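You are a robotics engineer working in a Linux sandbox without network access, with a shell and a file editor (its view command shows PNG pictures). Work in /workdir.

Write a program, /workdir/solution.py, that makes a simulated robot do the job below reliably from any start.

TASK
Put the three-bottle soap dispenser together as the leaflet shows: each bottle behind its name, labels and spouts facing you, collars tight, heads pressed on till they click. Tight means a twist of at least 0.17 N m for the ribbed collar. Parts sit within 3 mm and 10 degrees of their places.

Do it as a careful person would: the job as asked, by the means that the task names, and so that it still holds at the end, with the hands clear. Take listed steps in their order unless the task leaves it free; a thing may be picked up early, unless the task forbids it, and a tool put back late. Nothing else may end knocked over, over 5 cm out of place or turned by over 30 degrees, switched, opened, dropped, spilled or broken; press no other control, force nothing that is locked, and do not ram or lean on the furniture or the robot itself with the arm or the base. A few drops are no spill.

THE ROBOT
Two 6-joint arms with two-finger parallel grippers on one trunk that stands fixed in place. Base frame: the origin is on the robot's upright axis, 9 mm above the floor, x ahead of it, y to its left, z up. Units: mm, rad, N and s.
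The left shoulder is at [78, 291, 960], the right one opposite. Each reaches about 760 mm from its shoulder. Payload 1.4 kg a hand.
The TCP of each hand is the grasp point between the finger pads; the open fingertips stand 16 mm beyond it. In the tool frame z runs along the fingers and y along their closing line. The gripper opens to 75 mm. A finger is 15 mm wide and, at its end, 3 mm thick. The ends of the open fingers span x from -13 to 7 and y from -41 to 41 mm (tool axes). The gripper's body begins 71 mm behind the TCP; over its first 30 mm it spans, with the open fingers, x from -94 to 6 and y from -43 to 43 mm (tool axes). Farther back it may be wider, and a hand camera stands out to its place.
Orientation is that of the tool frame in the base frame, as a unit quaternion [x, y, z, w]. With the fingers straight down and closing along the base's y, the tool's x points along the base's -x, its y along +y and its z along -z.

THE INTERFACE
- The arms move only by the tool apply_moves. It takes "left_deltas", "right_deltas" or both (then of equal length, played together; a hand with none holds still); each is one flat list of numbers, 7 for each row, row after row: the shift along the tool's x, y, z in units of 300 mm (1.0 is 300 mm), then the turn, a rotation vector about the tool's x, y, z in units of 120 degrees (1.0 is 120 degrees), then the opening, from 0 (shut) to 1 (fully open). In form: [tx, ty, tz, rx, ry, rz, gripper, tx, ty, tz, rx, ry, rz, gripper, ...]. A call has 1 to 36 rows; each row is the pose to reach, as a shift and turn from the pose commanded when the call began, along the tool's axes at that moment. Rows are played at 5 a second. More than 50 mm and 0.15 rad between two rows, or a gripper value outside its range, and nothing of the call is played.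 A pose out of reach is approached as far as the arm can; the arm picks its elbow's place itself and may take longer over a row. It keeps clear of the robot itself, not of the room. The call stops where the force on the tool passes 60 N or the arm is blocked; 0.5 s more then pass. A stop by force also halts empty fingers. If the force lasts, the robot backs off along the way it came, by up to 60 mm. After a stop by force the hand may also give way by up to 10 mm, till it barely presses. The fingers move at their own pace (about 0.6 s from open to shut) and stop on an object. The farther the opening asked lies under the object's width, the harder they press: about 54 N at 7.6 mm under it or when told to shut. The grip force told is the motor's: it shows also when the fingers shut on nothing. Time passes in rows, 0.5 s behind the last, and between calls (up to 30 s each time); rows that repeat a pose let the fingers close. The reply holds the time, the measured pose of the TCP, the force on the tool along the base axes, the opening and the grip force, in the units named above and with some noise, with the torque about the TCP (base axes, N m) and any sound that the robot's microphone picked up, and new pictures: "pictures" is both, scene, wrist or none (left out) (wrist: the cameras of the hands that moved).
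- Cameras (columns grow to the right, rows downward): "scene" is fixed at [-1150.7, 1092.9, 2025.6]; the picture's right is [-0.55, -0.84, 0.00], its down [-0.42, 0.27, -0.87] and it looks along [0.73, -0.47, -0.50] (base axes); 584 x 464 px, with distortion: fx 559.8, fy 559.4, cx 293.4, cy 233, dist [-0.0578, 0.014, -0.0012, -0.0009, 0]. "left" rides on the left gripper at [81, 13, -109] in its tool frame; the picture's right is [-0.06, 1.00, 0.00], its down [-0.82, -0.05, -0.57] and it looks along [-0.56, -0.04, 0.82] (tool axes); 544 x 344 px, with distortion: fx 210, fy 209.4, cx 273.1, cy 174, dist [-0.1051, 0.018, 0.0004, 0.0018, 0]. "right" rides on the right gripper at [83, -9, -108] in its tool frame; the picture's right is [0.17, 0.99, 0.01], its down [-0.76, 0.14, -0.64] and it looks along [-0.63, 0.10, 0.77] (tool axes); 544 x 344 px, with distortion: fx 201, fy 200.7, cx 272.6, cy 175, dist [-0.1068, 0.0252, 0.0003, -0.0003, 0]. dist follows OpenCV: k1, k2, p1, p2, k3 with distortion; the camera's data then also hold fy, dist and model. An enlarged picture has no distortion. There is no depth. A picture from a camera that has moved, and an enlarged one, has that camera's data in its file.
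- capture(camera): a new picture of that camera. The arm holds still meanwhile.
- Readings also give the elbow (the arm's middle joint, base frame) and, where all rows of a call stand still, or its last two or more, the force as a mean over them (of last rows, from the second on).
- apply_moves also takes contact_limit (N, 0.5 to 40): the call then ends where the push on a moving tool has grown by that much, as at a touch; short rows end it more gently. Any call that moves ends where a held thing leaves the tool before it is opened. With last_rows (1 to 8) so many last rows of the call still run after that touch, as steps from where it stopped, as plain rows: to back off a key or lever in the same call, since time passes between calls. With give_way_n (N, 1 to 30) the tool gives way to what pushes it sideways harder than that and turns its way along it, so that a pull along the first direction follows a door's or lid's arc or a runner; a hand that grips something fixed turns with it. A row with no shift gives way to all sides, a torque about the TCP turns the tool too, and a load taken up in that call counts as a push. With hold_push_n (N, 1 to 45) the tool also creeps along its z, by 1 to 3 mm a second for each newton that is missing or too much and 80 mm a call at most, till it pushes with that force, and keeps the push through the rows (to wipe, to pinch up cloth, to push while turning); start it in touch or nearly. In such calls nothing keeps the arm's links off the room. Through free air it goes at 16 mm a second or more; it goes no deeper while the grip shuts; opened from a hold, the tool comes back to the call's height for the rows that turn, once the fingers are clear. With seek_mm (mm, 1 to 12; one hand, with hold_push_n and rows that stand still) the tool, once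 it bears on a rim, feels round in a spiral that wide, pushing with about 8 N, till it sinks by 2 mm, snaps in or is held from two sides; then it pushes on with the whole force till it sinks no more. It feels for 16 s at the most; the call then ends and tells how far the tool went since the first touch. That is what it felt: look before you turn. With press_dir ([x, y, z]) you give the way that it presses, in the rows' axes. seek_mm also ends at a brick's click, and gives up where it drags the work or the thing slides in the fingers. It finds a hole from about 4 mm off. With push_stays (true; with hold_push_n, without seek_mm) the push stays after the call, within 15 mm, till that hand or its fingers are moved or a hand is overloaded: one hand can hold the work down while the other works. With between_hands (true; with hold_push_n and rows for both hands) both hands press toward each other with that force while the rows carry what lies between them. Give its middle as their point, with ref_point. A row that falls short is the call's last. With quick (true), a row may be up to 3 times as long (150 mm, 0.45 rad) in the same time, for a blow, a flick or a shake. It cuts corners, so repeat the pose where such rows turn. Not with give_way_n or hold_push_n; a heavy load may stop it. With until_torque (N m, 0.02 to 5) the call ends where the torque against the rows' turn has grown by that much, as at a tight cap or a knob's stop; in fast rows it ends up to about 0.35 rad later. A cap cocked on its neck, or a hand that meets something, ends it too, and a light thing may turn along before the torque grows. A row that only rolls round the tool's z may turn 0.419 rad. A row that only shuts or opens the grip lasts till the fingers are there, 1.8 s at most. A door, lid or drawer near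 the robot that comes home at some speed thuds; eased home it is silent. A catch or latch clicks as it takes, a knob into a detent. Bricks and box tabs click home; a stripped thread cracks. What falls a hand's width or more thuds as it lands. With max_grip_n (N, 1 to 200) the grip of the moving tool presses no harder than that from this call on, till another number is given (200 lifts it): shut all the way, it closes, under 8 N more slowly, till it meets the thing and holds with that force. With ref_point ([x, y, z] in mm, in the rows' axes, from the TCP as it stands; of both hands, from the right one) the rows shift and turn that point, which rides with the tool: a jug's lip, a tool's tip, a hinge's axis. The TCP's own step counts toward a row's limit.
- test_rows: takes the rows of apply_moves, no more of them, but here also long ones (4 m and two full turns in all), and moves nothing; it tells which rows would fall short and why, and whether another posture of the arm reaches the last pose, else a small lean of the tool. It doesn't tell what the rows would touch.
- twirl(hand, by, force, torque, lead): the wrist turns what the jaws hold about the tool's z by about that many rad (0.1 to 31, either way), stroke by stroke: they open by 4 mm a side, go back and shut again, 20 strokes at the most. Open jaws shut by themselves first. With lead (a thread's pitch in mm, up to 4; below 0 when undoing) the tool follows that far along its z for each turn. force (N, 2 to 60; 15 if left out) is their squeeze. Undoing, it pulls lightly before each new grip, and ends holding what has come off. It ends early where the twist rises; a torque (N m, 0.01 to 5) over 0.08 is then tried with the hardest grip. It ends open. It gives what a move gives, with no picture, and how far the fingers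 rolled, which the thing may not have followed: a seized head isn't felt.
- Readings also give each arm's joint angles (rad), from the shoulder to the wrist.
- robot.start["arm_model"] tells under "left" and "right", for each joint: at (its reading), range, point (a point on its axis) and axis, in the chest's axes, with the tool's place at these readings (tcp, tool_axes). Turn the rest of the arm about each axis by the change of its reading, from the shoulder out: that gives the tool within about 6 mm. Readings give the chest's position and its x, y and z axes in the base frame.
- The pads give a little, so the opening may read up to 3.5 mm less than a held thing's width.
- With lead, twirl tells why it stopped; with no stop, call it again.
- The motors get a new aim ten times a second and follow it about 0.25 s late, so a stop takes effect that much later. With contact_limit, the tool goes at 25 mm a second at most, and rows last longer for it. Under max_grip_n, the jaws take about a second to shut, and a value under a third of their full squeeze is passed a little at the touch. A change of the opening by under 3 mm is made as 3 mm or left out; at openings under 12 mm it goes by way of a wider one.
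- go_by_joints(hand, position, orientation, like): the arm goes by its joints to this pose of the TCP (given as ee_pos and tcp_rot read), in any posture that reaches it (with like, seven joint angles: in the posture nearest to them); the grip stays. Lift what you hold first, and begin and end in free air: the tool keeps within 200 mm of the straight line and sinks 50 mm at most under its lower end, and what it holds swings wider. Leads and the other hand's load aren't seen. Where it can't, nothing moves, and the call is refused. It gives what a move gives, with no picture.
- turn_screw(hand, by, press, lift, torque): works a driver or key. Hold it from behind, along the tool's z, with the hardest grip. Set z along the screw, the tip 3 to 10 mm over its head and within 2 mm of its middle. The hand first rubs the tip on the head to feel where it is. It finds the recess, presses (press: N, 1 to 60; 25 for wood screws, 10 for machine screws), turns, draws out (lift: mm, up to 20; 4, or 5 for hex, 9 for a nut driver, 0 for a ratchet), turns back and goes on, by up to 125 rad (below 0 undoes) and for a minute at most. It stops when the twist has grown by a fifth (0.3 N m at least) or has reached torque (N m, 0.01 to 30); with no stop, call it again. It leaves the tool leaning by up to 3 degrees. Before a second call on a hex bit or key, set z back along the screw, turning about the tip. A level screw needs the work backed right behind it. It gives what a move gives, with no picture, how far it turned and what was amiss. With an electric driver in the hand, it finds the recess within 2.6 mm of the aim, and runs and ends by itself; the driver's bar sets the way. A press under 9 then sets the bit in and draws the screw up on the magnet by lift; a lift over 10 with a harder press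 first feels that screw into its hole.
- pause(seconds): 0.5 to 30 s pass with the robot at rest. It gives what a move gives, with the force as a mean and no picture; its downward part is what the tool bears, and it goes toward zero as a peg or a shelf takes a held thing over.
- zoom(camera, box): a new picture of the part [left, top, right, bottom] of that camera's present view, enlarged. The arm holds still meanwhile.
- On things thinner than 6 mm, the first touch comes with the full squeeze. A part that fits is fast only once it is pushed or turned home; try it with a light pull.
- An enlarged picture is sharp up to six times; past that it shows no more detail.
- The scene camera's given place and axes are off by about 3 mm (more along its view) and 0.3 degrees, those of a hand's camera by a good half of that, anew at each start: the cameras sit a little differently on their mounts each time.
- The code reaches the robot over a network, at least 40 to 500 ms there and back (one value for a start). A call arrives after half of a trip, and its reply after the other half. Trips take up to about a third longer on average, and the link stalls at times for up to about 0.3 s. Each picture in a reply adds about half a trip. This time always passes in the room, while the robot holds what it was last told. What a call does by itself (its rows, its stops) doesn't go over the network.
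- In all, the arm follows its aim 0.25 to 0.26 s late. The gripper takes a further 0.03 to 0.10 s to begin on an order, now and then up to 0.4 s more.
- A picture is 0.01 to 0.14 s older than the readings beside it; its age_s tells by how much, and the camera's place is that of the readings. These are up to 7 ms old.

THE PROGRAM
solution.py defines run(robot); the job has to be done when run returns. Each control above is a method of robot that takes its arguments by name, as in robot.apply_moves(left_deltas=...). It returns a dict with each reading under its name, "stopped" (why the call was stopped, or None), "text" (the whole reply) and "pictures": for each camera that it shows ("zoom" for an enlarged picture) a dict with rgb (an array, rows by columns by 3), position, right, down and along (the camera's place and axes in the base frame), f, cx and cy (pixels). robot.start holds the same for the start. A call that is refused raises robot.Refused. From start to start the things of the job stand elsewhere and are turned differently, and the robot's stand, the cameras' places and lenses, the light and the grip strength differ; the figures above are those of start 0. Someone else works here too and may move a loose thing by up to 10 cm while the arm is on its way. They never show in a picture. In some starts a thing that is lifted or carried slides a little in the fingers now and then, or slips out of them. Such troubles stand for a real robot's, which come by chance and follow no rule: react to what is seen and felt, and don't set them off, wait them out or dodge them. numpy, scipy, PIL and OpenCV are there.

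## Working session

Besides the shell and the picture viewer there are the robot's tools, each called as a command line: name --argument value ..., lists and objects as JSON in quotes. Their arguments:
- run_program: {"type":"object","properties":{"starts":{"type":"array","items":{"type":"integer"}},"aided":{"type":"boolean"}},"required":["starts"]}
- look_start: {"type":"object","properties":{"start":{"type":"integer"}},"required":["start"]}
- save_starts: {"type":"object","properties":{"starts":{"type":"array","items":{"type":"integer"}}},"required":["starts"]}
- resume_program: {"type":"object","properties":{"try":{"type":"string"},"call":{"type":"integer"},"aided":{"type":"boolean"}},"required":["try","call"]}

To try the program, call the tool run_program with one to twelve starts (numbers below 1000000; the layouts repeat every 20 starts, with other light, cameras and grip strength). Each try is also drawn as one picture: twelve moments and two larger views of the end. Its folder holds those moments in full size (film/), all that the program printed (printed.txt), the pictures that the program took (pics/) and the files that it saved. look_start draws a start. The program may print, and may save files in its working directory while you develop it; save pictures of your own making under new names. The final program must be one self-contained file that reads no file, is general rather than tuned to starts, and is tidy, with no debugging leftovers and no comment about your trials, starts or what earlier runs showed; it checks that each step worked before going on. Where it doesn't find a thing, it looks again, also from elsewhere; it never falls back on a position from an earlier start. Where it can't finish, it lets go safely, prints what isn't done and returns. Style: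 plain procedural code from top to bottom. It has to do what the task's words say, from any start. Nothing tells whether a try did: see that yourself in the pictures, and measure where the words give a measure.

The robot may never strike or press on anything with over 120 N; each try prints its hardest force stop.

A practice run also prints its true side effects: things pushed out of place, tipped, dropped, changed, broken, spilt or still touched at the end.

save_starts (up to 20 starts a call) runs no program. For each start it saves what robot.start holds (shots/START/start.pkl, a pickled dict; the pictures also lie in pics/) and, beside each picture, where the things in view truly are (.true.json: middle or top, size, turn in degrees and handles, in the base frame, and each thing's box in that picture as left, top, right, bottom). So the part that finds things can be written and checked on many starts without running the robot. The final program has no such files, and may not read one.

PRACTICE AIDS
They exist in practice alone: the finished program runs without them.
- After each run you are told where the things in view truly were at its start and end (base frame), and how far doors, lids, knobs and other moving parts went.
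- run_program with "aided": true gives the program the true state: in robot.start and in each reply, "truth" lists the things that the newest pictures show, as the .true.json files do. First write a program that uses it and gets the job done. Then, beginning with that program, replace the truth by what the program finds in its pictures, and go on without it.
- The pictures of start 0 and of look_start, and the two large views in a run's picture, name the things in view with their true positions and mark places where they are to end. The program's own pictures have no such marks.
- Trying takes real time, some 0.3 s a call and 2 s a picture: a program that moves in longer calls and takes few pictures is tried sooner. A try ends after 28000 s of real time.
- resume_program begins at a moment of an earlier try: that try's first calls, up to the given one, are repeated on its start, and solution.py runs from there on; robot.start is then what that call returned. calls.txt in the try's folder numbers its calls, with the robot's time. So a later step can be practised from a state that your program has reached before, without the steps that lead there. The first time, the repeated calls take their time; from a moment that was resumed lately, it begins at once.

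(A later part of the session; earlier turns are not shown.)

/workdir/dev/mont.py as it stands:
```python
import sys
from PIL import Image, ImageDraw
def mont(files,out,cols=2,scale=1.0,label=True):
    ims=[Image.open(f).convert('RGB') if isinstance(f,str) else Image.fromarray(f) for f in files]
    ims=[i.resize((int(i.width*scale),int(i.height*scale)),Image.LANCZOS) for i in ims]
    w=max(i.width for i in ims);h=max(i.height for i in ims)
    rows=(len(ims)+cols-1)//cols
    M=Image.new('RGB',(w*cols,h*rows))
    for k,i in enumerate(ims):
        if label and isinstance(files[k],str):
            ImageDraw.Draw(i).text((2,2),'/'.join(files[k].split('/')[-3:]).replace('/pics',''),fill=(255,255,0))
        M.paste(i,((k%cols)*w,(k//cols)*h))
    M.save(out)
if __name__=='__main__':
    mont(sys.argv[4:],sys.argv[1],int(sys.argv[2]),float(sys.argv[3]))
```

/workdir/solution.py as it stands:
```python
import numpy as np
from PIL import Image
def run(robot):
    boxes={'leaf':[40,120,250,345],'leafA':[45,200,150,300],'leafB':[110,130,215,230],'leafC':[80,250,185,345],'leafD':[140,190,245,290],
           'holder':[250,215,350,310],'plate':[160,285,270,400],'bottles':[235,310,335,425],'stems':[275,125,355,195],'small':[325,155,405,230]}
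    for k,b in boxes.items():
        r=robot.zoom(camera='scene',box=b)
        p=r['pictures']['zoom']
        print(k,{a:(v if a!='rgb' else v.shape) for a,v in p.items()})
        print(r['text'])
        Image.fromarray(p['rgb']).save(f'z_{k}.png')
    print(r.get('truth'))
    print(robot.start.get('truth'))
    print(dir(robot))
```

View /workdir/tmp/a.png

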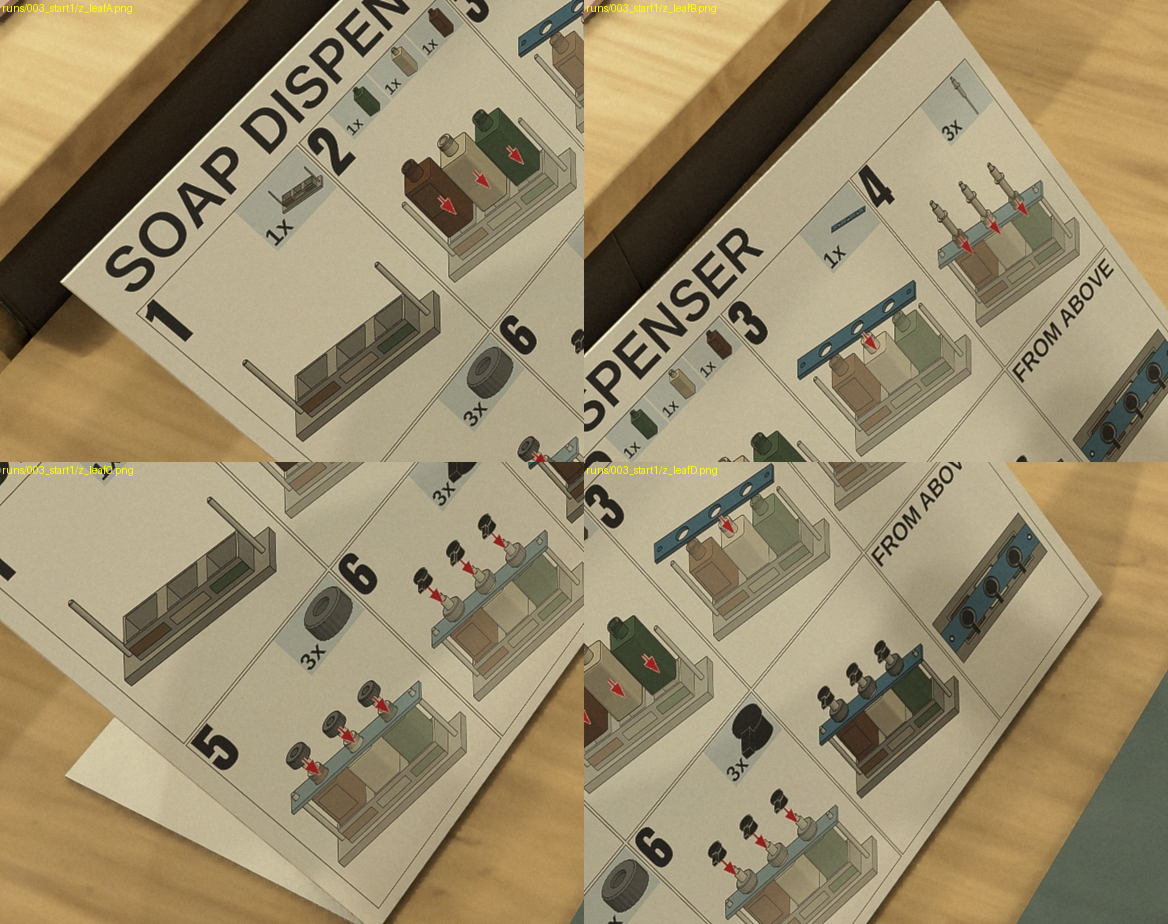

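View /workdir/tmp/b.png

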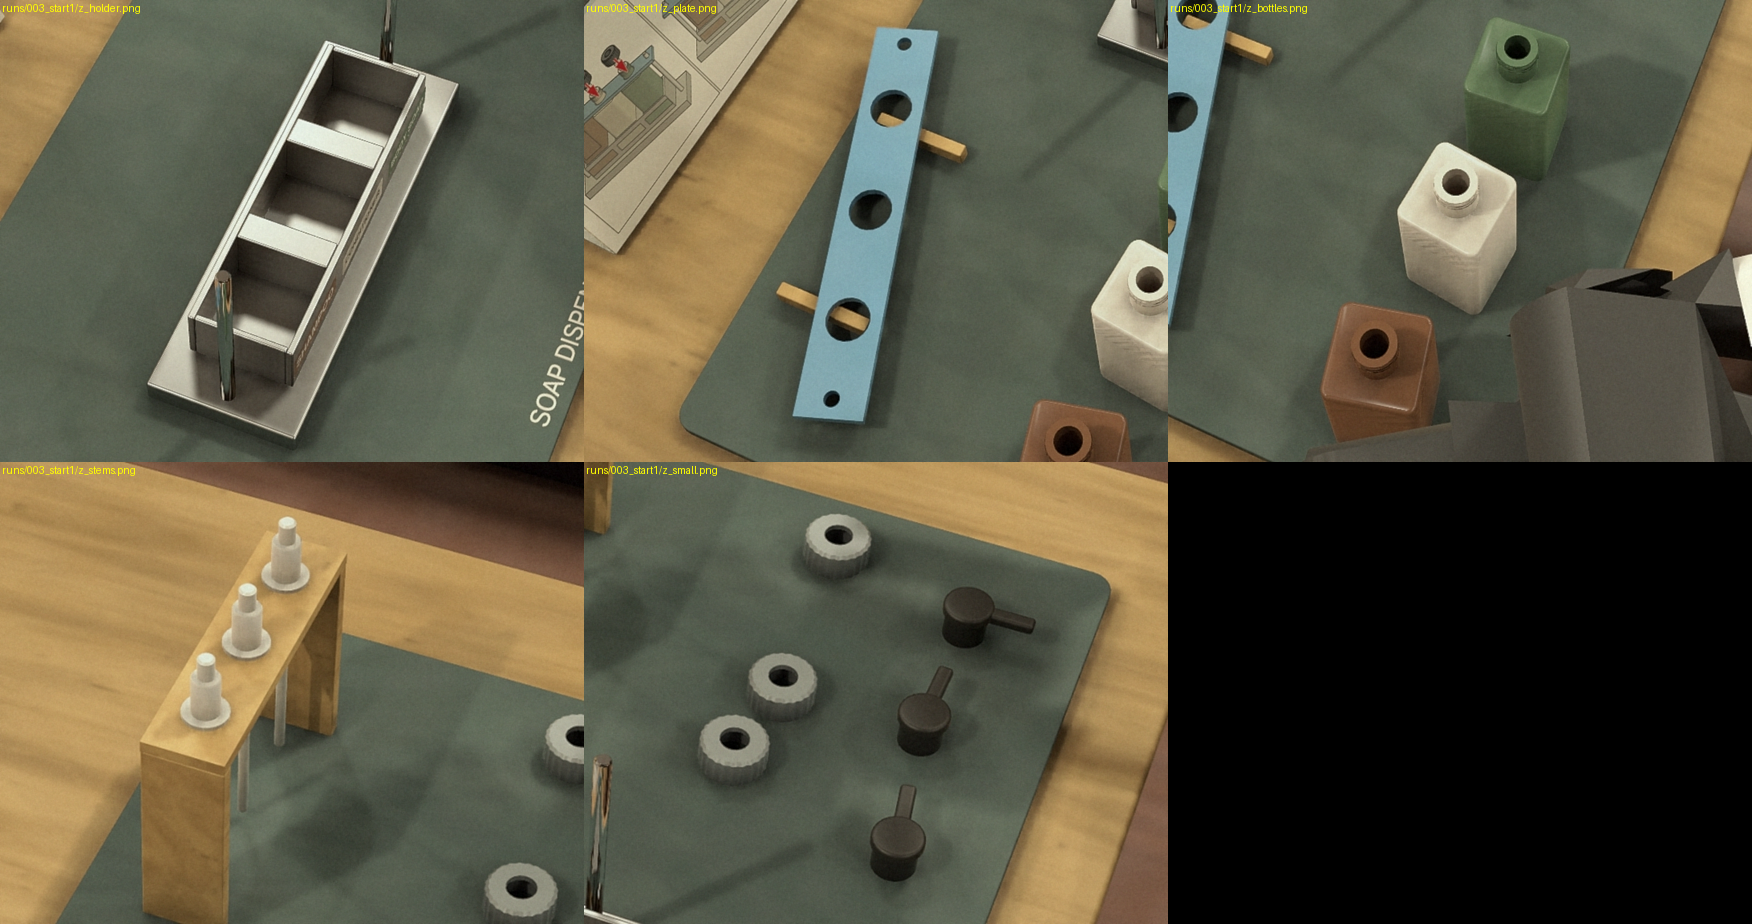

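```bash
cd /workdir; python3 dev/mont.py tmp/a.png 4 0.85 $(for s in 0 1 2 3 4 5 6 7 8 9 10 11; do echo shots/$s/pics/000_scene.png; done); python3 dev/mont.py tmp/b.png 4 0.85 $(for s in 12 13 14 15 16 17 18 19; do echo shots/$s/pics/000_scene.png; done)
```

```text
(no output)
```

View /workdir/tmp/a.png

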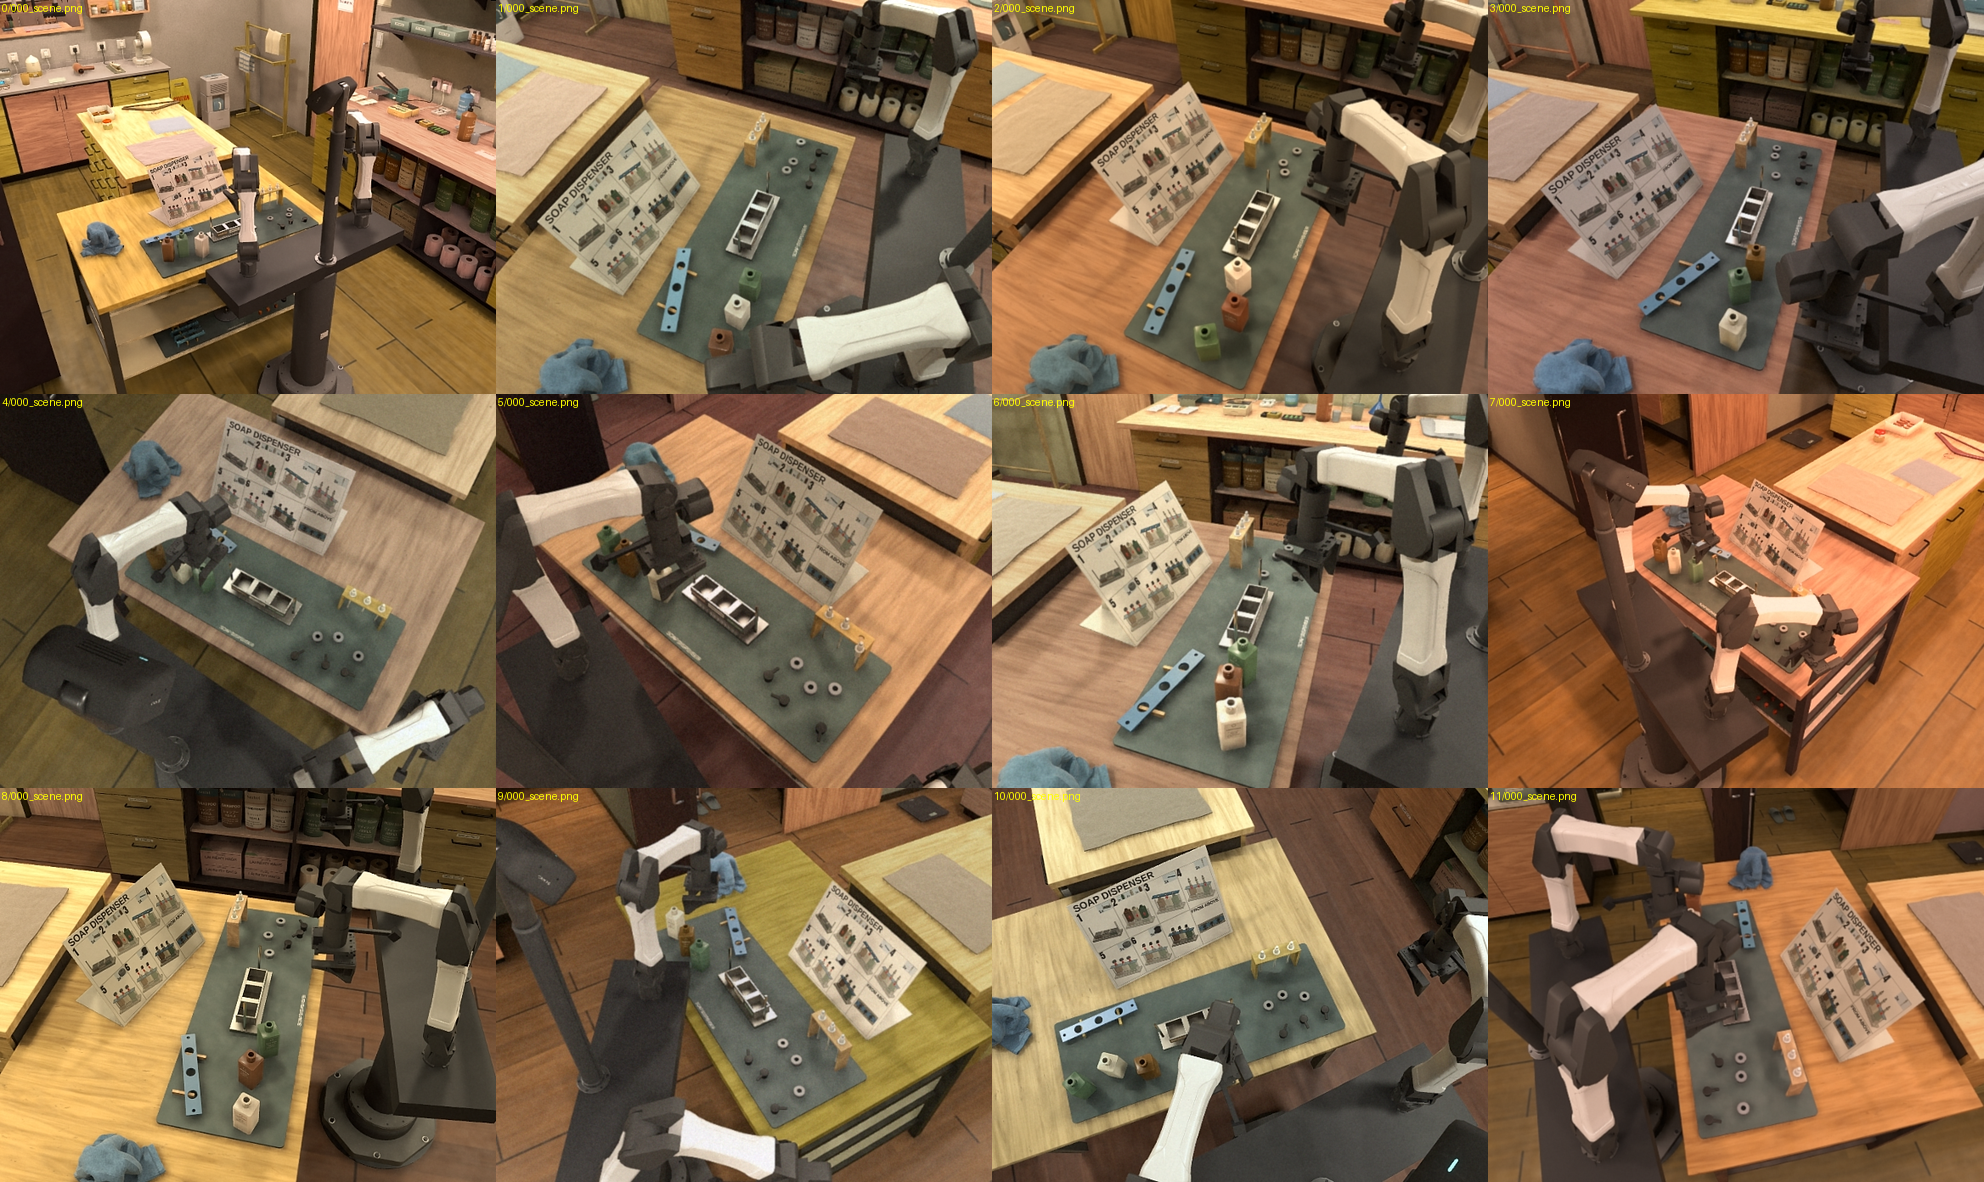

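View /workdir/tmp/b.png

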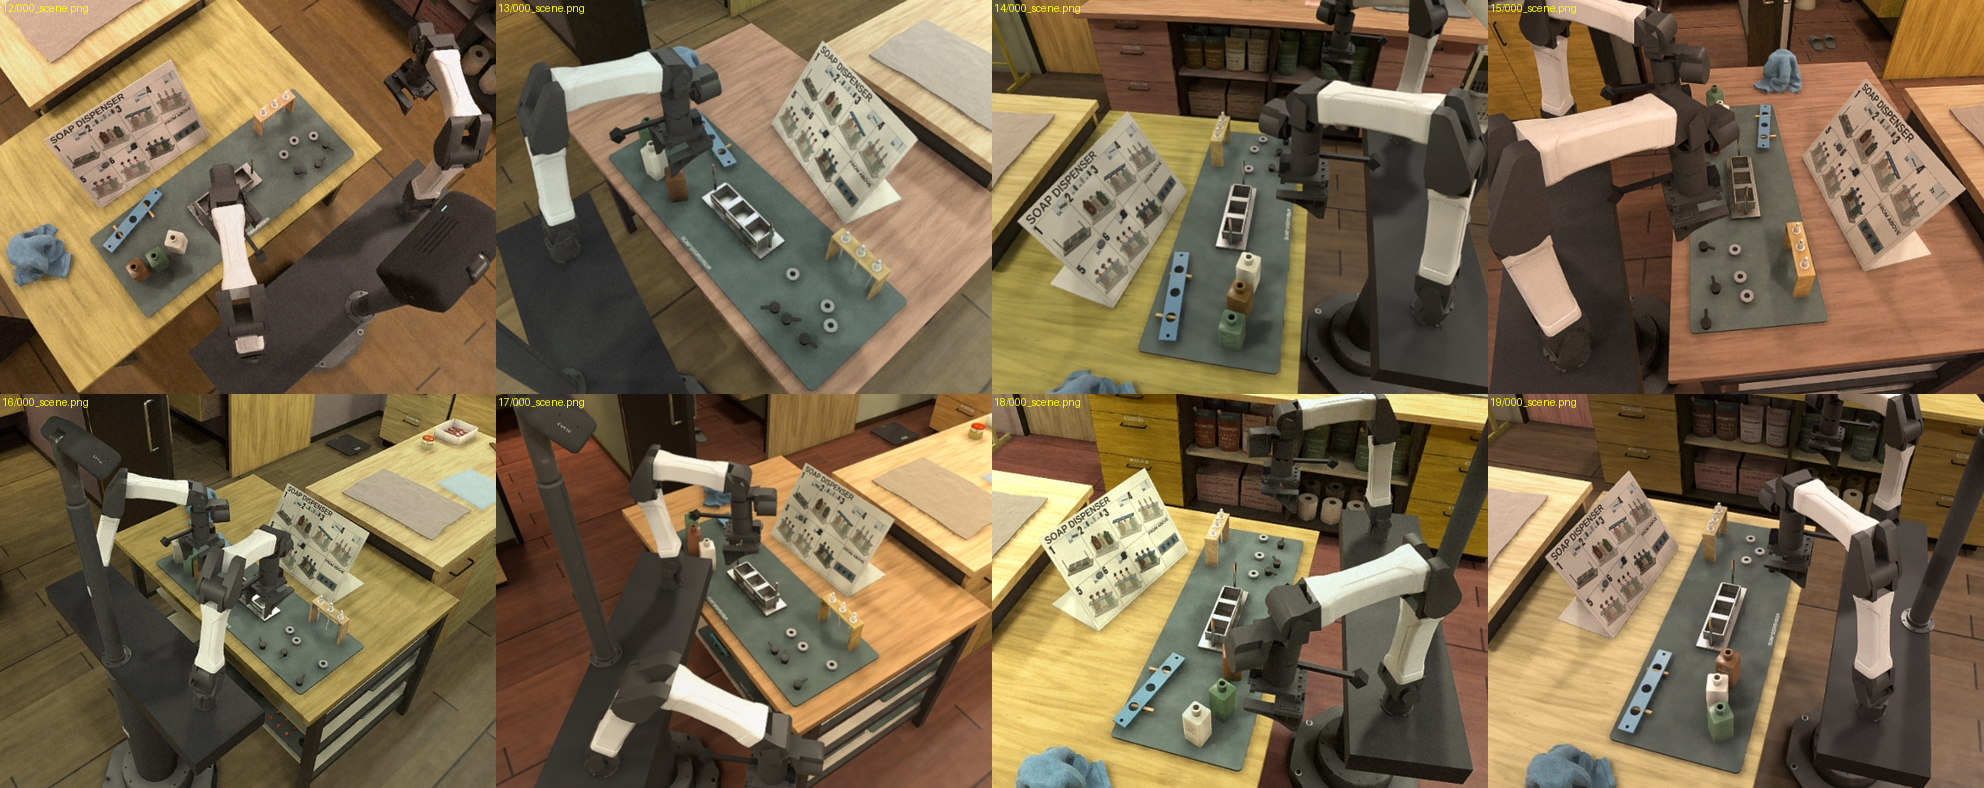

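```bash
cd /workdir; cat > dev/truth.py <<'EOF'
import json,pickle,numpy as np
def things(s):
    T={}
    for c in ['scene','left','right']:
        for t in json.load(open(f'/workdir/shots/{s}/pics/000_{c}.true.json'))['things']:
            T[(t['name'],tuple(t['centre']))]=t
    return [T[k] for k in sorted(T)]
def start(s): return pickle.load(open(f'/workdir/shots/{s}/start.pkl','rb'))
EOF
cat > tmp/a.py <<'EOF'
import sys; sys.path.insert(0,'dev')
from truth import *
np.set_printoptions(precision=1,suppress=True,linewidth=200)
for s in range(20):
    T=things(s)
    H=[t for t in T if t['name']=='dispenser kit board']
    if not H: continue
    H=H[0]; sc=H['size'][0]/846; a=np.radians(H['yaw']); R=np.array([[np.cos(a),np.sin(a)],[-np.sin(a),np.cos(a)]])
    out=f"{s} s={sc:.3f} {H['size']} "
    c=np.array(H['centre'][:2])
    d=lambda p:'%d/%d'%(np.hypot(p[0]-60,p[1]-300),np.hypot(p[0]-60,p[1]+300))
    out+='pockets '+' '.join(d(c+R[0]*k*62*sc) for k in(-1,0,1))+'\n     '
    for n in ['bottle','plate','stem','collar','head']:
        out+=n[0].upper()+':'
        for t in T:
            if n in t['name']:
                p=R@(np.array(t['centre'][:2])-c)/sc
                out+=('(%d,%d)'%tuple(p) if s<7 else '')+d(t['centre'])+' '
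    print(out)
for s in (0,1,9):
  for h in ('left','right'):
    m=start(s)['arm_model'][h]
    P=np.array(m['point']);A=np.array(m['axis']);Rt=np.array(m['tool_axes']);t=np.array(m['tcp'])
    # W: closest point of J5,J6
    x=np.linalg.lstsq(np.c_[A[5],-A[6]],P[6]-P[5],rcond=None)[0]; W=P[5]+x[0]*A[5]
    q=m['at']
    ang=lambda v:np.arctan2(np.hypot(v[0],v[1])*np.sign(v[0]),v[2])
    print(h,P[0],np.linalg.norm((P[1]-P[0])[:2]).round(1),np.linalg.norm(P[3]-P[1]).round(1),np.linalg.norm(P[4]-P[3]).round(1),np.linalg.norm(W-P[4]).round(1),Rt@(W-t),Rt.T@(W-t),'%.4f %.4f %.4f'%(ang(P[3]-P[1])-q[1],ang(P[4]-P[3])-q[1]-q[3],ang(W-P[4])-q[1]-q[3]-q[4]))
EOF
python3 tmp/a.py; python3 dev/mont.py tmp/a.png 3 1 shots/{2,5,9}/pics/000_left.png shots/{11,15,17}/pics/000_right.png
```

```text
0 s=0.972 [822.0, 308.0, 110.0] pockets 438/640 455/593 479/550
     B:(-279,-44)401/796 (-202,-88)343/710 (-348,-45)424/856 P:(-282,115)552/878 S:(334,104)715/511 (289,104)687/523 (242,104)659/538 C:(322,-27)618/391 (221,-5)562/451 (355,10)665/417 H:(360,-108)600/304 (289,-89)554/348 (230,-92)509/376 
2 s=1.030 [871.0, 327.0, 117.0] pockets 490/628 520/591 556/559
     B:(-371,-54)401/831 (-196,-46)401/690 (-281,-79)361/740 P:(-277,105)551/857 S:(241,107)761/610 (287,107)794/606 (334,108)829/606 C:(228,-12)666/490 (341,-13)757/482 (267,8)711/506 H:(295,-122)658/369 (224,-110)602/392 (374,-83)749/413 
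4 s=0.978 [827.0, 310.0, 111.0] pockets 436/598 464/558 498/521
     B:(-172,-55)350/646 (-254,-64)333/708 (-346,-66)345/785 P:(-281,111)506/829 S:(241,107)692/546 (287,107)724/539 (333,107)757/534 C:(208,-26)579/431 (340,-17)687/411 (262,3)638/443 H:(185,-104)514/370 (266,-82)592/361 (338,-80)655/350 
5 s=1.008 [853.0, 320.0, 114.0] pockets 390/762 398/716 415/673
     B:(-360,-80)419/969 (-154,-72)325/792 (-284,-79)372/901 P:(-274,105)534/995 S:(347,86)641/612 (241,107)594/668 (287,107)620/651 C:(306,-24)533/520 (241,2)508/572 (350,11)591/539 H:(272,-95)460/470 (390,-97)556/422 (215,-60)443/531 
6 s=1.037 [877.0, 329.0, 118.0] pockets 454/636 490/603 531/575
     B:(-190,-40)364/689 (-342,-62)334/795 (-267,-33)358/752 P:(-275,111)508/864 S:(242,104)740/637 (289,104)776/636 (335,103)813/638 C:(361,-34)756/498 (197,7)639/543 (306,-8)721/520 H:(207,-93)587/438 (262,-98)635/426 (336,-92)706/436 
7 s=0.988 [836.0, 314.0, 112.0] pockets 407/660 432/620 464/584
     B:326/705 306/775 351/868 P:493/890 S:658/608 690/599 723/593 C:557/489 597/477 671/493 H:502/404 635/401 583/422 
8 s=1.008 [853.0, 320.0, 114.0] pockets 504/650 521/604 545/562
     B:417/685 478/886 452/784 P:608/886 S:787/545 758/555 729/567 C:711/407 606/470 673/453 H:661/333 625/356 598/405 
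9 s=1.014 [858.0, 322.0, 115.0] pockets 285/775 295/736 318/701
     B:245/820 365/965 288/881 P:443/1004 S:510/728 541/717 574/709 C:411/638 464/621 512/557 H:335/536 400/512 498/478 
10 s=0.985 [833.0, 312.0, 112.0] pockets 476/636 492/590 516/547
     B:436/856 427/776 379/678 P:587/876 S:754/518 724/528 697/543 C:665/392 592/443 639/437 H:651/314 591/329 536/358 
11 s=1.002 [848.0, 318.0, 114.0] pockets 479/605 496/557 521/511
     B:381/672 399/751 453/851 P:591/847 S:764/478 733/488 705/503 C:692/334 636/367 606/399 H:657/249 598/277 553/345 
12 s=0.983 [832.0, 312.0, 112.0] pockets 450/593 477/550 509/511
     B:373/744 378/687 397/805 P:531/825 S:765/516 733/521 702/530 C:697/385 610/419 665/419 H:616/309 566/346 677/328 
13 s=1.035 [876.0, 328.0, 117.0] pockets 415/721 431/677 455/635
     B:438/948 360/852 331/761 P:541/961 S:646/643 677/630 708/619 C:528/551 624/479 612/516 H:480/449 533/442 582/416 
14 s=0.987 [835.0, 313.0, 112.0] pockets 500/599 532/563 568/533
     B:402/790 392/661 392/726 P:553/819 S:764/580 796/577 830/577 C:779/446 742/465 664/481 H:753/372 687/383 622/401 
15 s=0.972 [822.0, 308.0, 110.0] pockets 497/636 507/587 524/540
     B:505/888 477/805 425/698 P:618/867 S:741/479 715/494 692/513 C:656/356 614/367 562/404 H:626/251 580/307 498/363 
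16 s=0.985 [833.0, 312.0, 112.0] pockets 506/578 536/541 572/508
     B:378/688 393/772 390/636 P:567/808 S:830/544 797/545 765/549 C:797/426 695/427 668/452 H:746/327 583/349 662/349 
17 s=1.031 [872.0, 327.0, 117.0] pockets 270/800 280/767 303/738
     B:366/966 229/821 289/889 P:434/1020 S:499/788 530/782 565/779 C:390/669 439/655 538/678 H:357/586 404/589 489/563 
18 s=0.998 [844.0, 316.0, 113.0] pockets 488/567 513/523 545/483
     B:384/715 436/799 393/617 P:569/806 S:800/485 767/490 737/498 C:755/355 675/352 606/379 H:712/290 630/301 589/324 
19 s=1.033 [874.0, 328.0, 117.0] pockets 465/583 495/540 530/501
     B:342/763 358/711 357/642 P:543/830 S:804/527 768/528 734/534 C:672/378 649/418 740/419 H:631/303 585/328 692/325 
left [ 60.  300.  -40.9] 20.0 264.0 252.3 73.9 [ -44.     0.1 -166.3] [ -40.4    0.1 -167.2] -0.0001 -0.2399 0.0007
right [  60.  -300.   -40.9] 20.0 264.0 252.2 74.0 [ -44.1   -0.  -166.3] [ -43.9   -0.  -166.3] -0.0001 -0.2401 -0.0009
left [ 60.  300.  -40.9] 20.0 264.0 252.2 74.0 [ -44.1    0.  -166.2] [ -44.9    0.  -166. ] 0.0003 -0.2401 -0.0007
right [  60.  -300.   -40.9] 20.0 264.0 252.3 74.0 [ -44.    -0.  -166.3] [ -44.7   -0.  -166.2] -0.0002 -0.2402 -0.0004
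left [ 60.  300.  -40.9] 20.0 264.0 252.3 74.0 [ -44.     0.  -166.3] [ -43.5    0.  -166.4] -0.0003 -0.2400 -0.0009
right [  60.  -300.   -40.9] 20.0 264.0 252.2 74.0 [ -44.    -0.1 -166.3] [ -47.8   -0.1 -165.3] 0.0002 -0.2400 -6.2833
```

View /workdir/tmp/a.png

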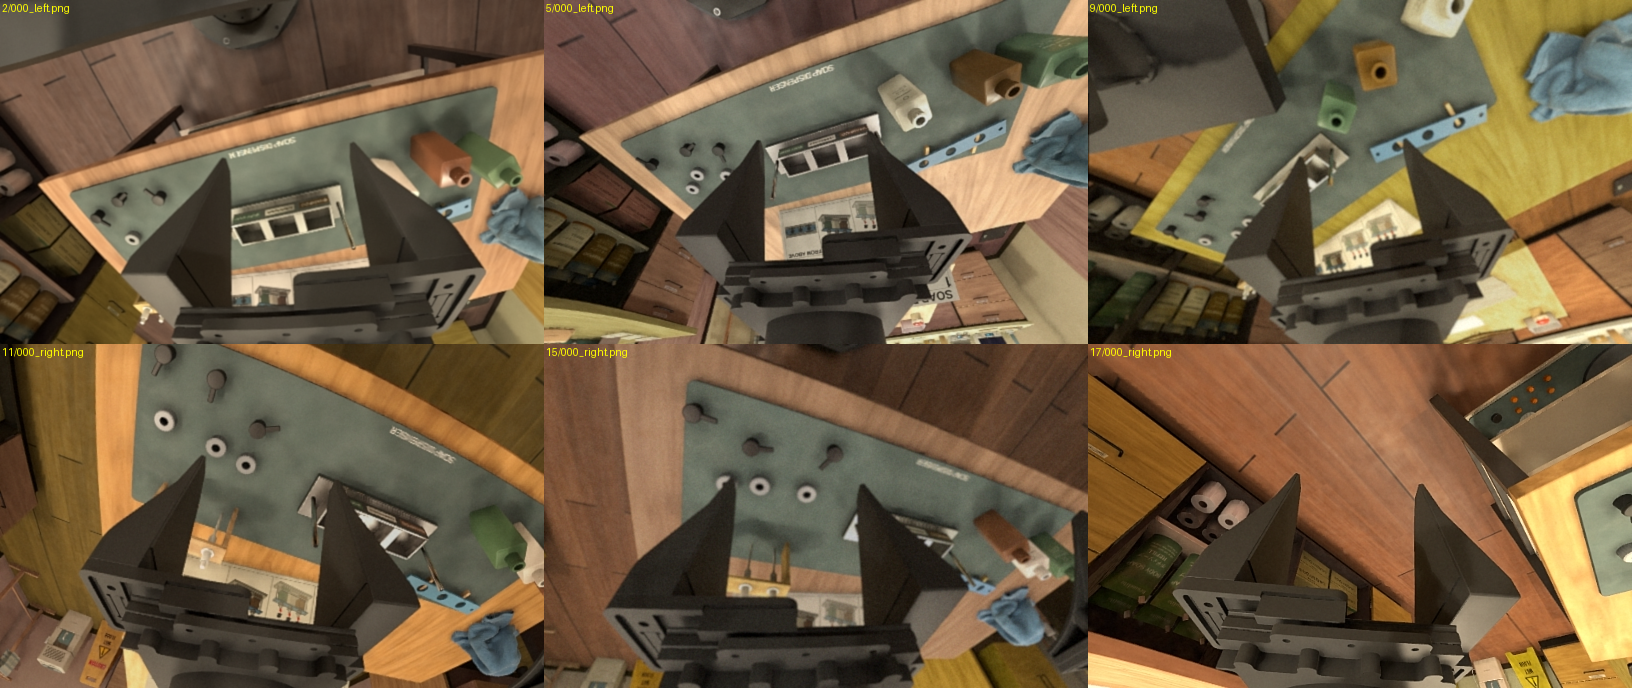

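```bash
cd /workdir; cat > dev/kin.py <<'EOF'
import numpy as np
import cv2
from scipy.spatial.transform import Rotation

SIDE = {"left": -1.0, "right": 1.0}
UPPER, FORE, BEND, LINK = 264.0, 252.25, 0.24, 74.0
WRIST = np.array([-44.0, 0.0, -166.3])
LOW = np.array([-2.55, -1.535, 0.24, -1.535, -1.535, -2.059])
HIGH = np.array([2.55, 2.059, 3.054, 1.535, 1.535, 2.059])


def rot(axis, angle):
    c, s = np.cos(angle), np.sin(angle)
    i, j = (axis + 1) % 3, (axis + 2) % 3
    R = np.eye(3)
    R[i, i], R[i, j], R[j, i], R[j, j] = c, -s, s, c
    return R


def expm(v):
    return cv2.Rodrigues(np.asarray(v, float))[0]


def logm(R):
    return Rotation.from_matrix(R).as_rotvec()


def pose(R=None, p=(0, 0, 0)):
    T = np.eye(4)
    if R is not None:
        T[:3, :3] = R
    T[:3, 3] = p
    return T


def inv(T):
    return np.linalg.inv(T)


def apply(T, p):
    return np.asarray(p, float) @ T[:3, :3].T + T[:3, 3]


def chain(hand, q):
    """The tool's pose, and a point on each joint's axis and that axis."""
    base = np.array([60.0, -300.0 * SIDE[hand], 960.0])
    R = rot(2, q[0])
    out, side, up = R.T
    shoulder = base + 20.0 * out
    a, b, c = q[1], q[1] + q[2] - BEND, q[1] + q[2] + q[3]
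    elbow = shoulder + UPPER * (np.sin(a) * out + np.cos(a) * up)
    pitch = elbow + FORE * (np.sin(b) * out + np.cos(b) * up)
    R4 = R @ rot(1, c)
    wrist = pitch + LINK * R4[:, 2]
    R6 = R4 @ rot(0, q[4]) @ rot(2, q[5])
    points = np.array([base, shoulder, elbow, pitch, wrist, wrist])
    axes = np.array([up, side, side, side, R4[:, 0], R6[:, 2]])
    return pose(R6, wrist - R6 @ WRIST), points, axes


def fk(hand, q):
    return chain(hand, q)[0]


def ik(hand, T):
    """Joint angles for a tool pose, or None where the arm is too short."""
    wrist = apply(T, WRIST) - [60.0, -300.0 * SIDE[hand], 960.0]
    q0 = np.arctan2(wrist[1], wrist[0])
    M = rot(2, -q0) @ T[:3, :3]
    c = np.arctan2(M[0, 2], M[2, 2]) % (2 * np.pi)
    r = np.hypot(wrist[0], wrist[1]) - 20.0 - LINK * np.sin(c)
    z = wrist[2] - LINK * np.cos(c)
    cosine = (r * r + z * z - UPPER ** 2 - FORE ** 2) / (2 * UPPER * FORE)
    if abs(cosine) > 1:
        return None
    e = np.arccos(cosine)
    q1 = np.arctan2(r, z) - np.arctan2(FORE * np.sin(e), UPPER + FORE * cosine)
    return np.array([q0, q1, e + BEND, c - q1 - e - BEND, -np.arcsin(np.clip(M[1, 2], -1, 1)), np.arctan2(M[1, 0], M[1, 1])])


def facing(heading, lean):
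    """Tool axes with a level closing line: fingers down, leaning toward the heading."""
    return rot(2, heading) @ rot(1, np.pi - lean)


def read_joints(reply, hand):
    q, s = reply[hand + "_joint angles"], SIDE[hand]
    return np.array([s * q[0], q[1], q[3], q[4], s * (q[5] - np.pi / 2), s * q[6]])


def read_pose(reply, hand):
    return pose(Rotation.from_quat(reply[hand + "_tcp_rot"]).as_matrix(), reply[hand + "_ee_pos"])
EOF
cat > dev/exp0.py <<'EOF'

import pickle, time
LOG=[]; CMD={}; GRIP={'left':1.0,'right':1.0}; G={}
np.set_printoptions(precision=2,suppress=True,linewidth=200)
def call(name,tag='',**kw):
    t=time.time()
    r=getattr(G['robot'],name)(**kw)
    LOG.append(dict(name=name,tag=tag,kw=kw,r=dict(r),cmd={h:CMD[h].copy() for h in CMD},wall=time.time()-t))
    if r.get('stopped'): print('STOP',tag,r['stopped'])
    return r
def rows(hand,Ts,g=None,tag='',**kw):
    if g is not None: GRIP[hand]=g
    d=[]
    for T in Ts:
        D=inv(CMD[hand])@T
        d+=list(D[:3,3]/300)+list(logm(D[:3,:3])/np.radians(120))+[GRIP[hand]]
    CMD[hand]=Ts[-1].copy()
    return call('apply_moves',tag,**{hand+'_deltas':[float(x) for x in d]},**kw)
def line(A,B,mm=30,rad=0.12):
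    w=logm(A[:3,:3].T@B[:3,:3]); d=B[:3,3]-A[:3,3]
    n=max(1,int(np.ceil(max(np.linalg.norm(d)/mm,np.linalg.norm(w)/rad))))
    return [pose(A[:3,:3]@expm(w*k/n),A[:3,3]+d*k/n) for k in range(1,n+1)]
def go(hand,T,mm=30,rad=.12,hold=0,**kw):
    return rows(hand,line(CMD[hand],T,mm,rad)+[T]*hold,**kw)
def run(robot):
    G['robot']=robot
    for h in SIDE: CMD[h]=read_pose(robot.start,h)
    LOG.append(dict(name='start',tag='',kw={},r=dict(robot.start),cmd={h:CMD[h].copy() for h in CMD},wall=0))
    try: main(robot)
    finally: pickle.dump(LOG,open('log.pkl','wb'))
EOF
cat > tmp/e.py <<'EOF'
def main(robot):
    h='left'
    r=rows(h,[CMD[h]]*2,tag='still'); print(r['text'])
    T0=pose(facing(-0.4,0.5),[480,100,940])
    r=go(h,T0,tag='go',pictures='wrist'); print(r['text'])
    r=rows(h,[T0]*2,tag='still')
    r=call('pause','pause',seconds=2); print(r['text'])
    r=call('capture','cap',camera='left'); print(r['text'], r.keys())
    q0=ik(h,T0)
    for j in range(6):
        for a in [0.005,0.01,0.02,0.03,0.05,0.045,0.04,0.03,0.02,0.0,-0.03,0]:
            q=q0.copy(); q[j]+=a*(1 if j<3 else 2)
            go(h,fk(h,q),tag=f'j{j}')
    print(robot.test_rows(left_deltas=[0,0,0.3,0,0,0,1,0,0,0.9,0,0,0,1]))
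EOF
cat dev/kin.py dev/exp0.py tmp/e.py > solution.py
```

```text
(no output)
```

run_program --starts '[2]' --aided true

```text
start 2: the program ran to its end; ended at 63 s after 78 calls; force stops 0; side effects: none; picture: runs/004_start2/film.png
truly, at the start (base frame, mm): square shampoo bottle middle [418.0, 348.0, 800.0], turned -176.0 degrees; pump stem middle [657.0, -172.0, 813.0], turned 58.0 degrees; square conditioner bottle middle [460.0, 263.0, 800.0], turned 161.0 degrees; pump stem middle [661.0, -219.0, 813.0], turned 104.0 degrees; square body soap bottle middle [436.0, 442.0, 800.0], turned 129.0 degrees; pump stem middle [666.0, -267.0, 813.0], turned -42.0 degrees; neck plate middle [608.0, 360.0, 755.0], turned 103.0 degrees; ribbed collar middle [533.0, -169.0, 748.0], turned -73.0 degrees; pump head middle [432.0, -174.0, 751.0], turned -60.0 degrees; ribbed collar middle [558.0, -208.0, 748.0], turned -32.0 degrees; pump head middle [426.0, -248.0, 751.0], turned -150.0 degrees; ribbed collar middle [542.0, -285.0, 748.0], turned -73.0 degrees; pump head middle [473.0, -326.0, 751.0], turned 128.0 degrees; dispenser holder middle [525.0, 66.0, 804.0], turned -85.0 degrees; dispenser kit board middle [525.0, 66.0, 791.0], turned -85.0 degrees
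truly, at the end (base frame, mm): square shampoo bottle middle [418.0, 348.0, 800.0], turned -176.0 degrees; square conditioner bottle middle [460.0, 263.0, 800.0], turned 161.0 degrees; square body soap bottle middle [436.0, 442.0, 800.0], turned 129.0 degrees; pump stem middle [666.0, -267.0, 813.0], turned -42.0 degrees; neck plate middle [608.0, 360.0, 755.0], turned 103.0 degrees; ribbed collar middle [533.0, -169.0, 748.0], turned -73.0 degrees; pump head middle [432.0, -174.0, 751.0], turned -60.0 degrees; ribbed collar middle [558.0, -208.0, 748.0], turned -32.0 degrees; pump head middle [426.0, -248.0, 751.0], turned -150.0 degrees; ribbed collar middle [542.0, -285.0, 748.0], turned -73.0 degrees; pump head middle [473.0, -326.0, 751.0], turned 128.0 degrees; dispenser holder middle [525.0, 66.0, 804.0], turned -85.0 degrees; dispenser kit board middle [525.0, 66.0, 791.0], turned -85.0 degrees; dispenser leaflet middle [826.0, 52.0, 865.0], turned -90.0 degrees

taken dict_keys(['stopped', 'text', 'taken', 'truth', 'pictures'])
{'stopped': None, 'text': 'every row is in reach', 'every row is in reach': '', 'truth': [{'name': 'square shampoo bottle', 'centre': [418.0, 348.0, 800.0], 'size': [49.0, 49.0, 121.0], 'yaw': -176.0, 'tilt': 0, 'foot_top_z': [740.0, 861.0]}, {'name': 'pump stem', 'centre': [657.0, -172.0, 813.0], 'size': [22.0, 22.0, 136.0], 'yaw': 58.0, 'tilt': 0, 'foot_top_z': [745.0, 881.0]}, {'name': 'square conditioner bottle', 'centre': [460.0, 263.0, 800.0], 'size': [49.0, 49.0, 121.0], 'yaw': 161.0, 'tilt': 0, 'foot_top_z': [740.0, 861.0]}, {'name': 'pump stem', 'centre': [661.0, -219.0, 813.0], 'size': [22.0, 22.0, 136.0], 'yaw': 104.0, 'tilt': 0, 'foot_top_z': [745.0, 881.0]}, {'name': 'square body soap bottle', 'centre': [436.0, 442.0, 800.0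], 'size': [49.0, 49.0, 121.0], 'yaw': 129.0, 'tilt': 0, 'foot_top_z': [740.0, 861.0]}, {'name': 'pump stem', 'centre': [666.0, -267.0, 813.0], 'size': [22.0, 22.0, 136.0], 'yaw': -42.0, 'tilt': 0, 'foot_top_z': [745.0, 881.0]}, {'name': 'neck plate', 'centre': [608.0, 360.0, 755.0], 'size': [247.0, 40.0, 6.0], 'yaw': 103.0, 'tilt': 0, 'foot_top_z': [752.0, 758.0]}, {'name': 'ribbed collar', 'centre': [533.0, -169.0, 748.0], 'size': [34.0, 34.0, 16.0], 'yaw': -73.0, 'tilt': 0, 'foot_top_z': [740.0, 756.0]}, {'name': 'pump head', 'centre': [432.0, -174.0, 751.0], 'size': [26.0, 47.0, 21.0], 'yaw': -60.0, 'tilt': 0, 'foot_top_z': [740.0, 761.0]}, {'name': 'ribbed collar', 'centre': [558.0, -208.0, 748.0], 'size': [34.0, 34.0, 16.0], 'yaw': -32.0, 'tilt': 0, 'foot_top_z': [740.0, 756.0]}, {'name': 'pump head', 'centre': [426.0, -248.0, 751.0], 'size': [26.0, 47.0, 21.0], 'yaw': -150.0, 'tilt': 0, 'foot_top_z': [740.0, 761.0]}, {'name': 'ribbed collar', 'centre': [542.0, -285.0, 748.0], 'size': [34.0, 34.0, 16.0], 'yaw': -73.0, 'tilt': 0, 'foot_top_z': [740.0, 756.0]}, {'name': 'pump head', 'centre': [473.0, -326.0, 751.0], 'size': [26.0, 47.0, 21.0], 'yaw': 128.0, 'tilt': 0, 'foot_top_z': [740.0, 761.0]}, {'name': 'dispenser holder', 'centre': [525.0, 66.0, 804.0], 'size': [247.0, 84.0, 129.0], 'yaw': -85.0, 'tilt': 0, 'foot_top_z': [740.0, 869.0]}, {'name': 'dispenser kit board', 'centre': [525.0, 66.0, 791.0], 'size': [871.0, 327.0, 117.0], 'yaw': -85.0, 'tilt': 0, 'foot_top_z': [732.0, 849.0]}, {'name': 'dispenser leaflet', 'centre': [826.0, 52.0, 865.0], 'size': [420.0, 193.0, 265.0], 'yaw': -90.0, 'tilt': 0, 'foot_top_z': [732.0, 998.0]}], 'pictures': {}}
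```

```bash
cd /workdir; head -c 1800 runs/004_start2/printed.txt | head -48; cat > tmp/a.py <<'EOF'
import sys,pickle; sys.path.insert(0,'dev')
from kin import *
np.set_printoptions(precision=1,suppress=True,linewidth=200)
L=pickle.load(open('runs/004_start2/log.pkl','rb'))
h='left'
q0=ik(h,L[2]['cmd'][h])
last=''
for i,e in enumerate(L):
    r=e['r']
    if h+'_ee_pos' not in r: continue
    q=read_joints(r,h);T=read_pose(r,h);qc=ik(h,e['cmd'][h]);qi=ik(h,T)
    if i<5: print(e['tag'],r['time_s'],'%.1f'%e['wall'],'fk-read',fk(h,q)[:3,3]-T[:3,3],'q-qc',(q-qc)*1000,'qi-q',(qi-q)*1000,'dp',T[:3,3]-e['cmd'][h][:3,3],r[h+'_ft_force'],r[h+'_ft_torque'])
    else:
        j=int(e['tag'][1])
        if e['tag']!=last: print('\n',e['tag'],(qi-qc)*1000,end=' ')
        last=e['tag']; print('%.0f>%.1f'%((qc-q0)[j]*1000,(qi-q0)[j]*1000),end='  ')
EOF
python3 tmp/a.py
```

```text
time_s: 1.0
left_ee_pos: [260.9, 86.3, 1006.4]
left_tcp_rot: [0.002, 1.0, -0.004, 0.008]
left_ft_force: [0.7, -0.5, 0.2]
left_mean force: [-0.04, -0.17, -0.11]
left_ft_torque: [0.02, 0.02, 0.0]
left_gripper_width: 75.1
left_finger_force: 0.1
left_joint angles: [0.719, 0.192, 0.0, 1.508, 1.424, 1.574, 0.716]
left_elbow: [112.7, 254.0, 1218.8]
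right_ee_pos: [265.8, -464.5, 1008.2]
right_tcp_rot: [0.002, 1.0, -0.009, 0.0]
right_ft_force: [0.1, -0.8, 0.0]
right_mean force: [0.01, 0.29, 0.32]
right_ft_torque: [0.0, -0.01, 0.0]
right_gripper_width: 75.1
right_finger_force: 0.0
right_joint angles: [-0.576, 0.099, 0.0, 1.609, 1.424, 1.585, -0.569]
right_elbow: [99.0, -325.0, 1222.8]
left joints allow a turn about the tool's z of: [2.967, -1.222]
chest position: [-0.1, 0.0, 960.0]
chest axes: [[1.0, 0.0, 0.0], [0.0, 1.0, 0.0], [0.0, 0.0, 1.0]]
time_s: 3.1
left_ee_pos: [476.0, 101.8, 940.9]
left_tcp_rot: [0.188, 0.951, -0.048, 0.242]
left_ft_force: [-3.5, 0.3, 0.4]
left_ft_torque: [0.04, 0.09, 0.05]
left_gripper_width: 75.1
left_finger_force: 0.0
left_joint angles: [0.45, 0.445, 0.0, 1.466, 0.731, 1.599, 0.051]
left_elbow: [180.0, 242.1, 1198.1]
right_ee_pos: [265.8, -464.5, 1008.2]
right_tcp_rot: [0.002, 1.0, -0.009, 0.0]
right_ft_force: [0.2, 0.4, -0.8]
right_ft_torque: [0.01, 0.0, 0.0]
right_gripper_width: 75.1
right_finger_force: 0.0
right_joint angles: [-0.576, 0.099, 0.0, 1.609, 1.424, 1.585, -0.569]
right_elbow: [99.0, -325.0, 1222.8]
left joints allow a turn about the tool's z of: [2.094, -2.094]
chest position: [-0.1, 0.0, 960.0]
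chest axes: [[1.0, 0.0, 0.0], [0.0, 1.0, 0.0], [0.0, 0.0, 1.0]]
time_s: 6.7
left_ee_pos: [477.8, 101.5, 941.7]
left_tcp_rot: [0.189, 0.95, -0.049, 0.244]
left_ft_force: [-5.4, 1.9, -1.6]
left_mean force: [-5.34, 2.17, -1.61]
left_ft_torque: [0.0 0.0 0.0 fk-read [-0.1 -0.3 -0.3] q-qc [-0.2  0.1  1.2 -1.6  1.3 -1.2] qi-q [ 0.2 -0.1 -1.2  1.6 -1.3  1.2] dp [0. 0. 0.] [0.2, -0.4, 0.0] [-0.01, 0.01, 0.01]
still 1.0 0.6 fk-read [ 0.2 -0.  -0.3] q-qc [ 1.8  0.1  1.2 -1.6  1.3 -1.2] qi-q [-1.2 -0.3 -1.   1.5 -1.3 -0.1] dp [0.1 0.1 0. ] [0.7, -0.5, 0.2] [0.02, 0.02, 0.0]
go 3.1 2.0 fk-read [ 0.3 -0.2  0.2] q-qc [ -1.3 -16.7  20.2  -3.6  -4.9  -8.2] qi-q [ 0.2  0.3 -0.3  1.9  0.1 -1.3] dp [-4.   1.8  0.9] [-3.5, 0.3, 0.4] [0.04, 0.09, 0.05]
still 4.1 0.7 fk-read [ 0.2 -0.5  0.4] q-qc [ -0.3 -12.7  11.2  -1.6  -2.9  -6.2] qi-q [ 0.8 -1.2  3.3 -1.9  0.4  0.2] dp [-2.2  1.5  1.7] [-5.5, 1.7, -1.5] [0.03, -0.06, 0.06]
pause 6.7 1.3 fk-read [ 0.2 -0.5  0.4] q-qc [ -0.3 -12.7  11.2  -1.6  -2.9  -6.2] qi-q [ 0.8 -1.2  3.3 -1.9  0.4  0.2] dp [-2.2  1.5  1.7] [-5.4, 1.9, -1.6] [0.0, 0.01, 0.09]

 j0 [ -2.1 -12.5  11.9  -1.9  -3.2  -3.5] 5>2.9  10>9.0  20>17.0  30>27.6  50>46.2  45>44.1  40>41.4  30>33.3  20>22.9  0>2.3  -30>-26.3  0>-4.5  
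 j1 [ -0.3 -13.   11.1  -2.4   1.4  -1.8] 5>-8.0  10>-5.6  20>7.2  30>18.3  50>38.5  45>40.8  40>40.2  30>37.8  20>36.1  0>17.4  -30>-13.6  0>-11.7  
 j2 [-1.4 -9.5 -6.7  3.8 -1.4 -3.7] 5>-1.7  10>0.7  20>12.4  30>31.3  50>46.3  45>48.5  40>46.3  30>32.8  20>22.6  -0>9.5  -30>-18.3  -0>-6.1  
 j3 [-0.8 -7.1 -3.7 -9.   0.3 -3.6] 10>1.0  20>15.7  40>28.7  60>55.7  100>91.8  90>91.0  80>88.7  60>75.0  40>53.5  0>0.7  -60>-51.9  0>-3.1  
 j4 [-1.2 -5.3 -0.5 -2.4 -6.6 -0.7] 10>3.4  20>16.1  40>29.0  60>52.2  100>96.6  90>94.0  80>82.7  60>61.6  40>40.6  0>6.8  -60>-50.8  0>-1.2  
 j5 [-0.6 -4.2 -0.7  2.8 -4.8 -8.1] 10>1.9  20>12.9  40>33.9  60>51.8  100>93.6  90>92.9  80>88.8  60>64.9  40>49.0  0>4.6  -60>-57.2  0>-8.2  
```

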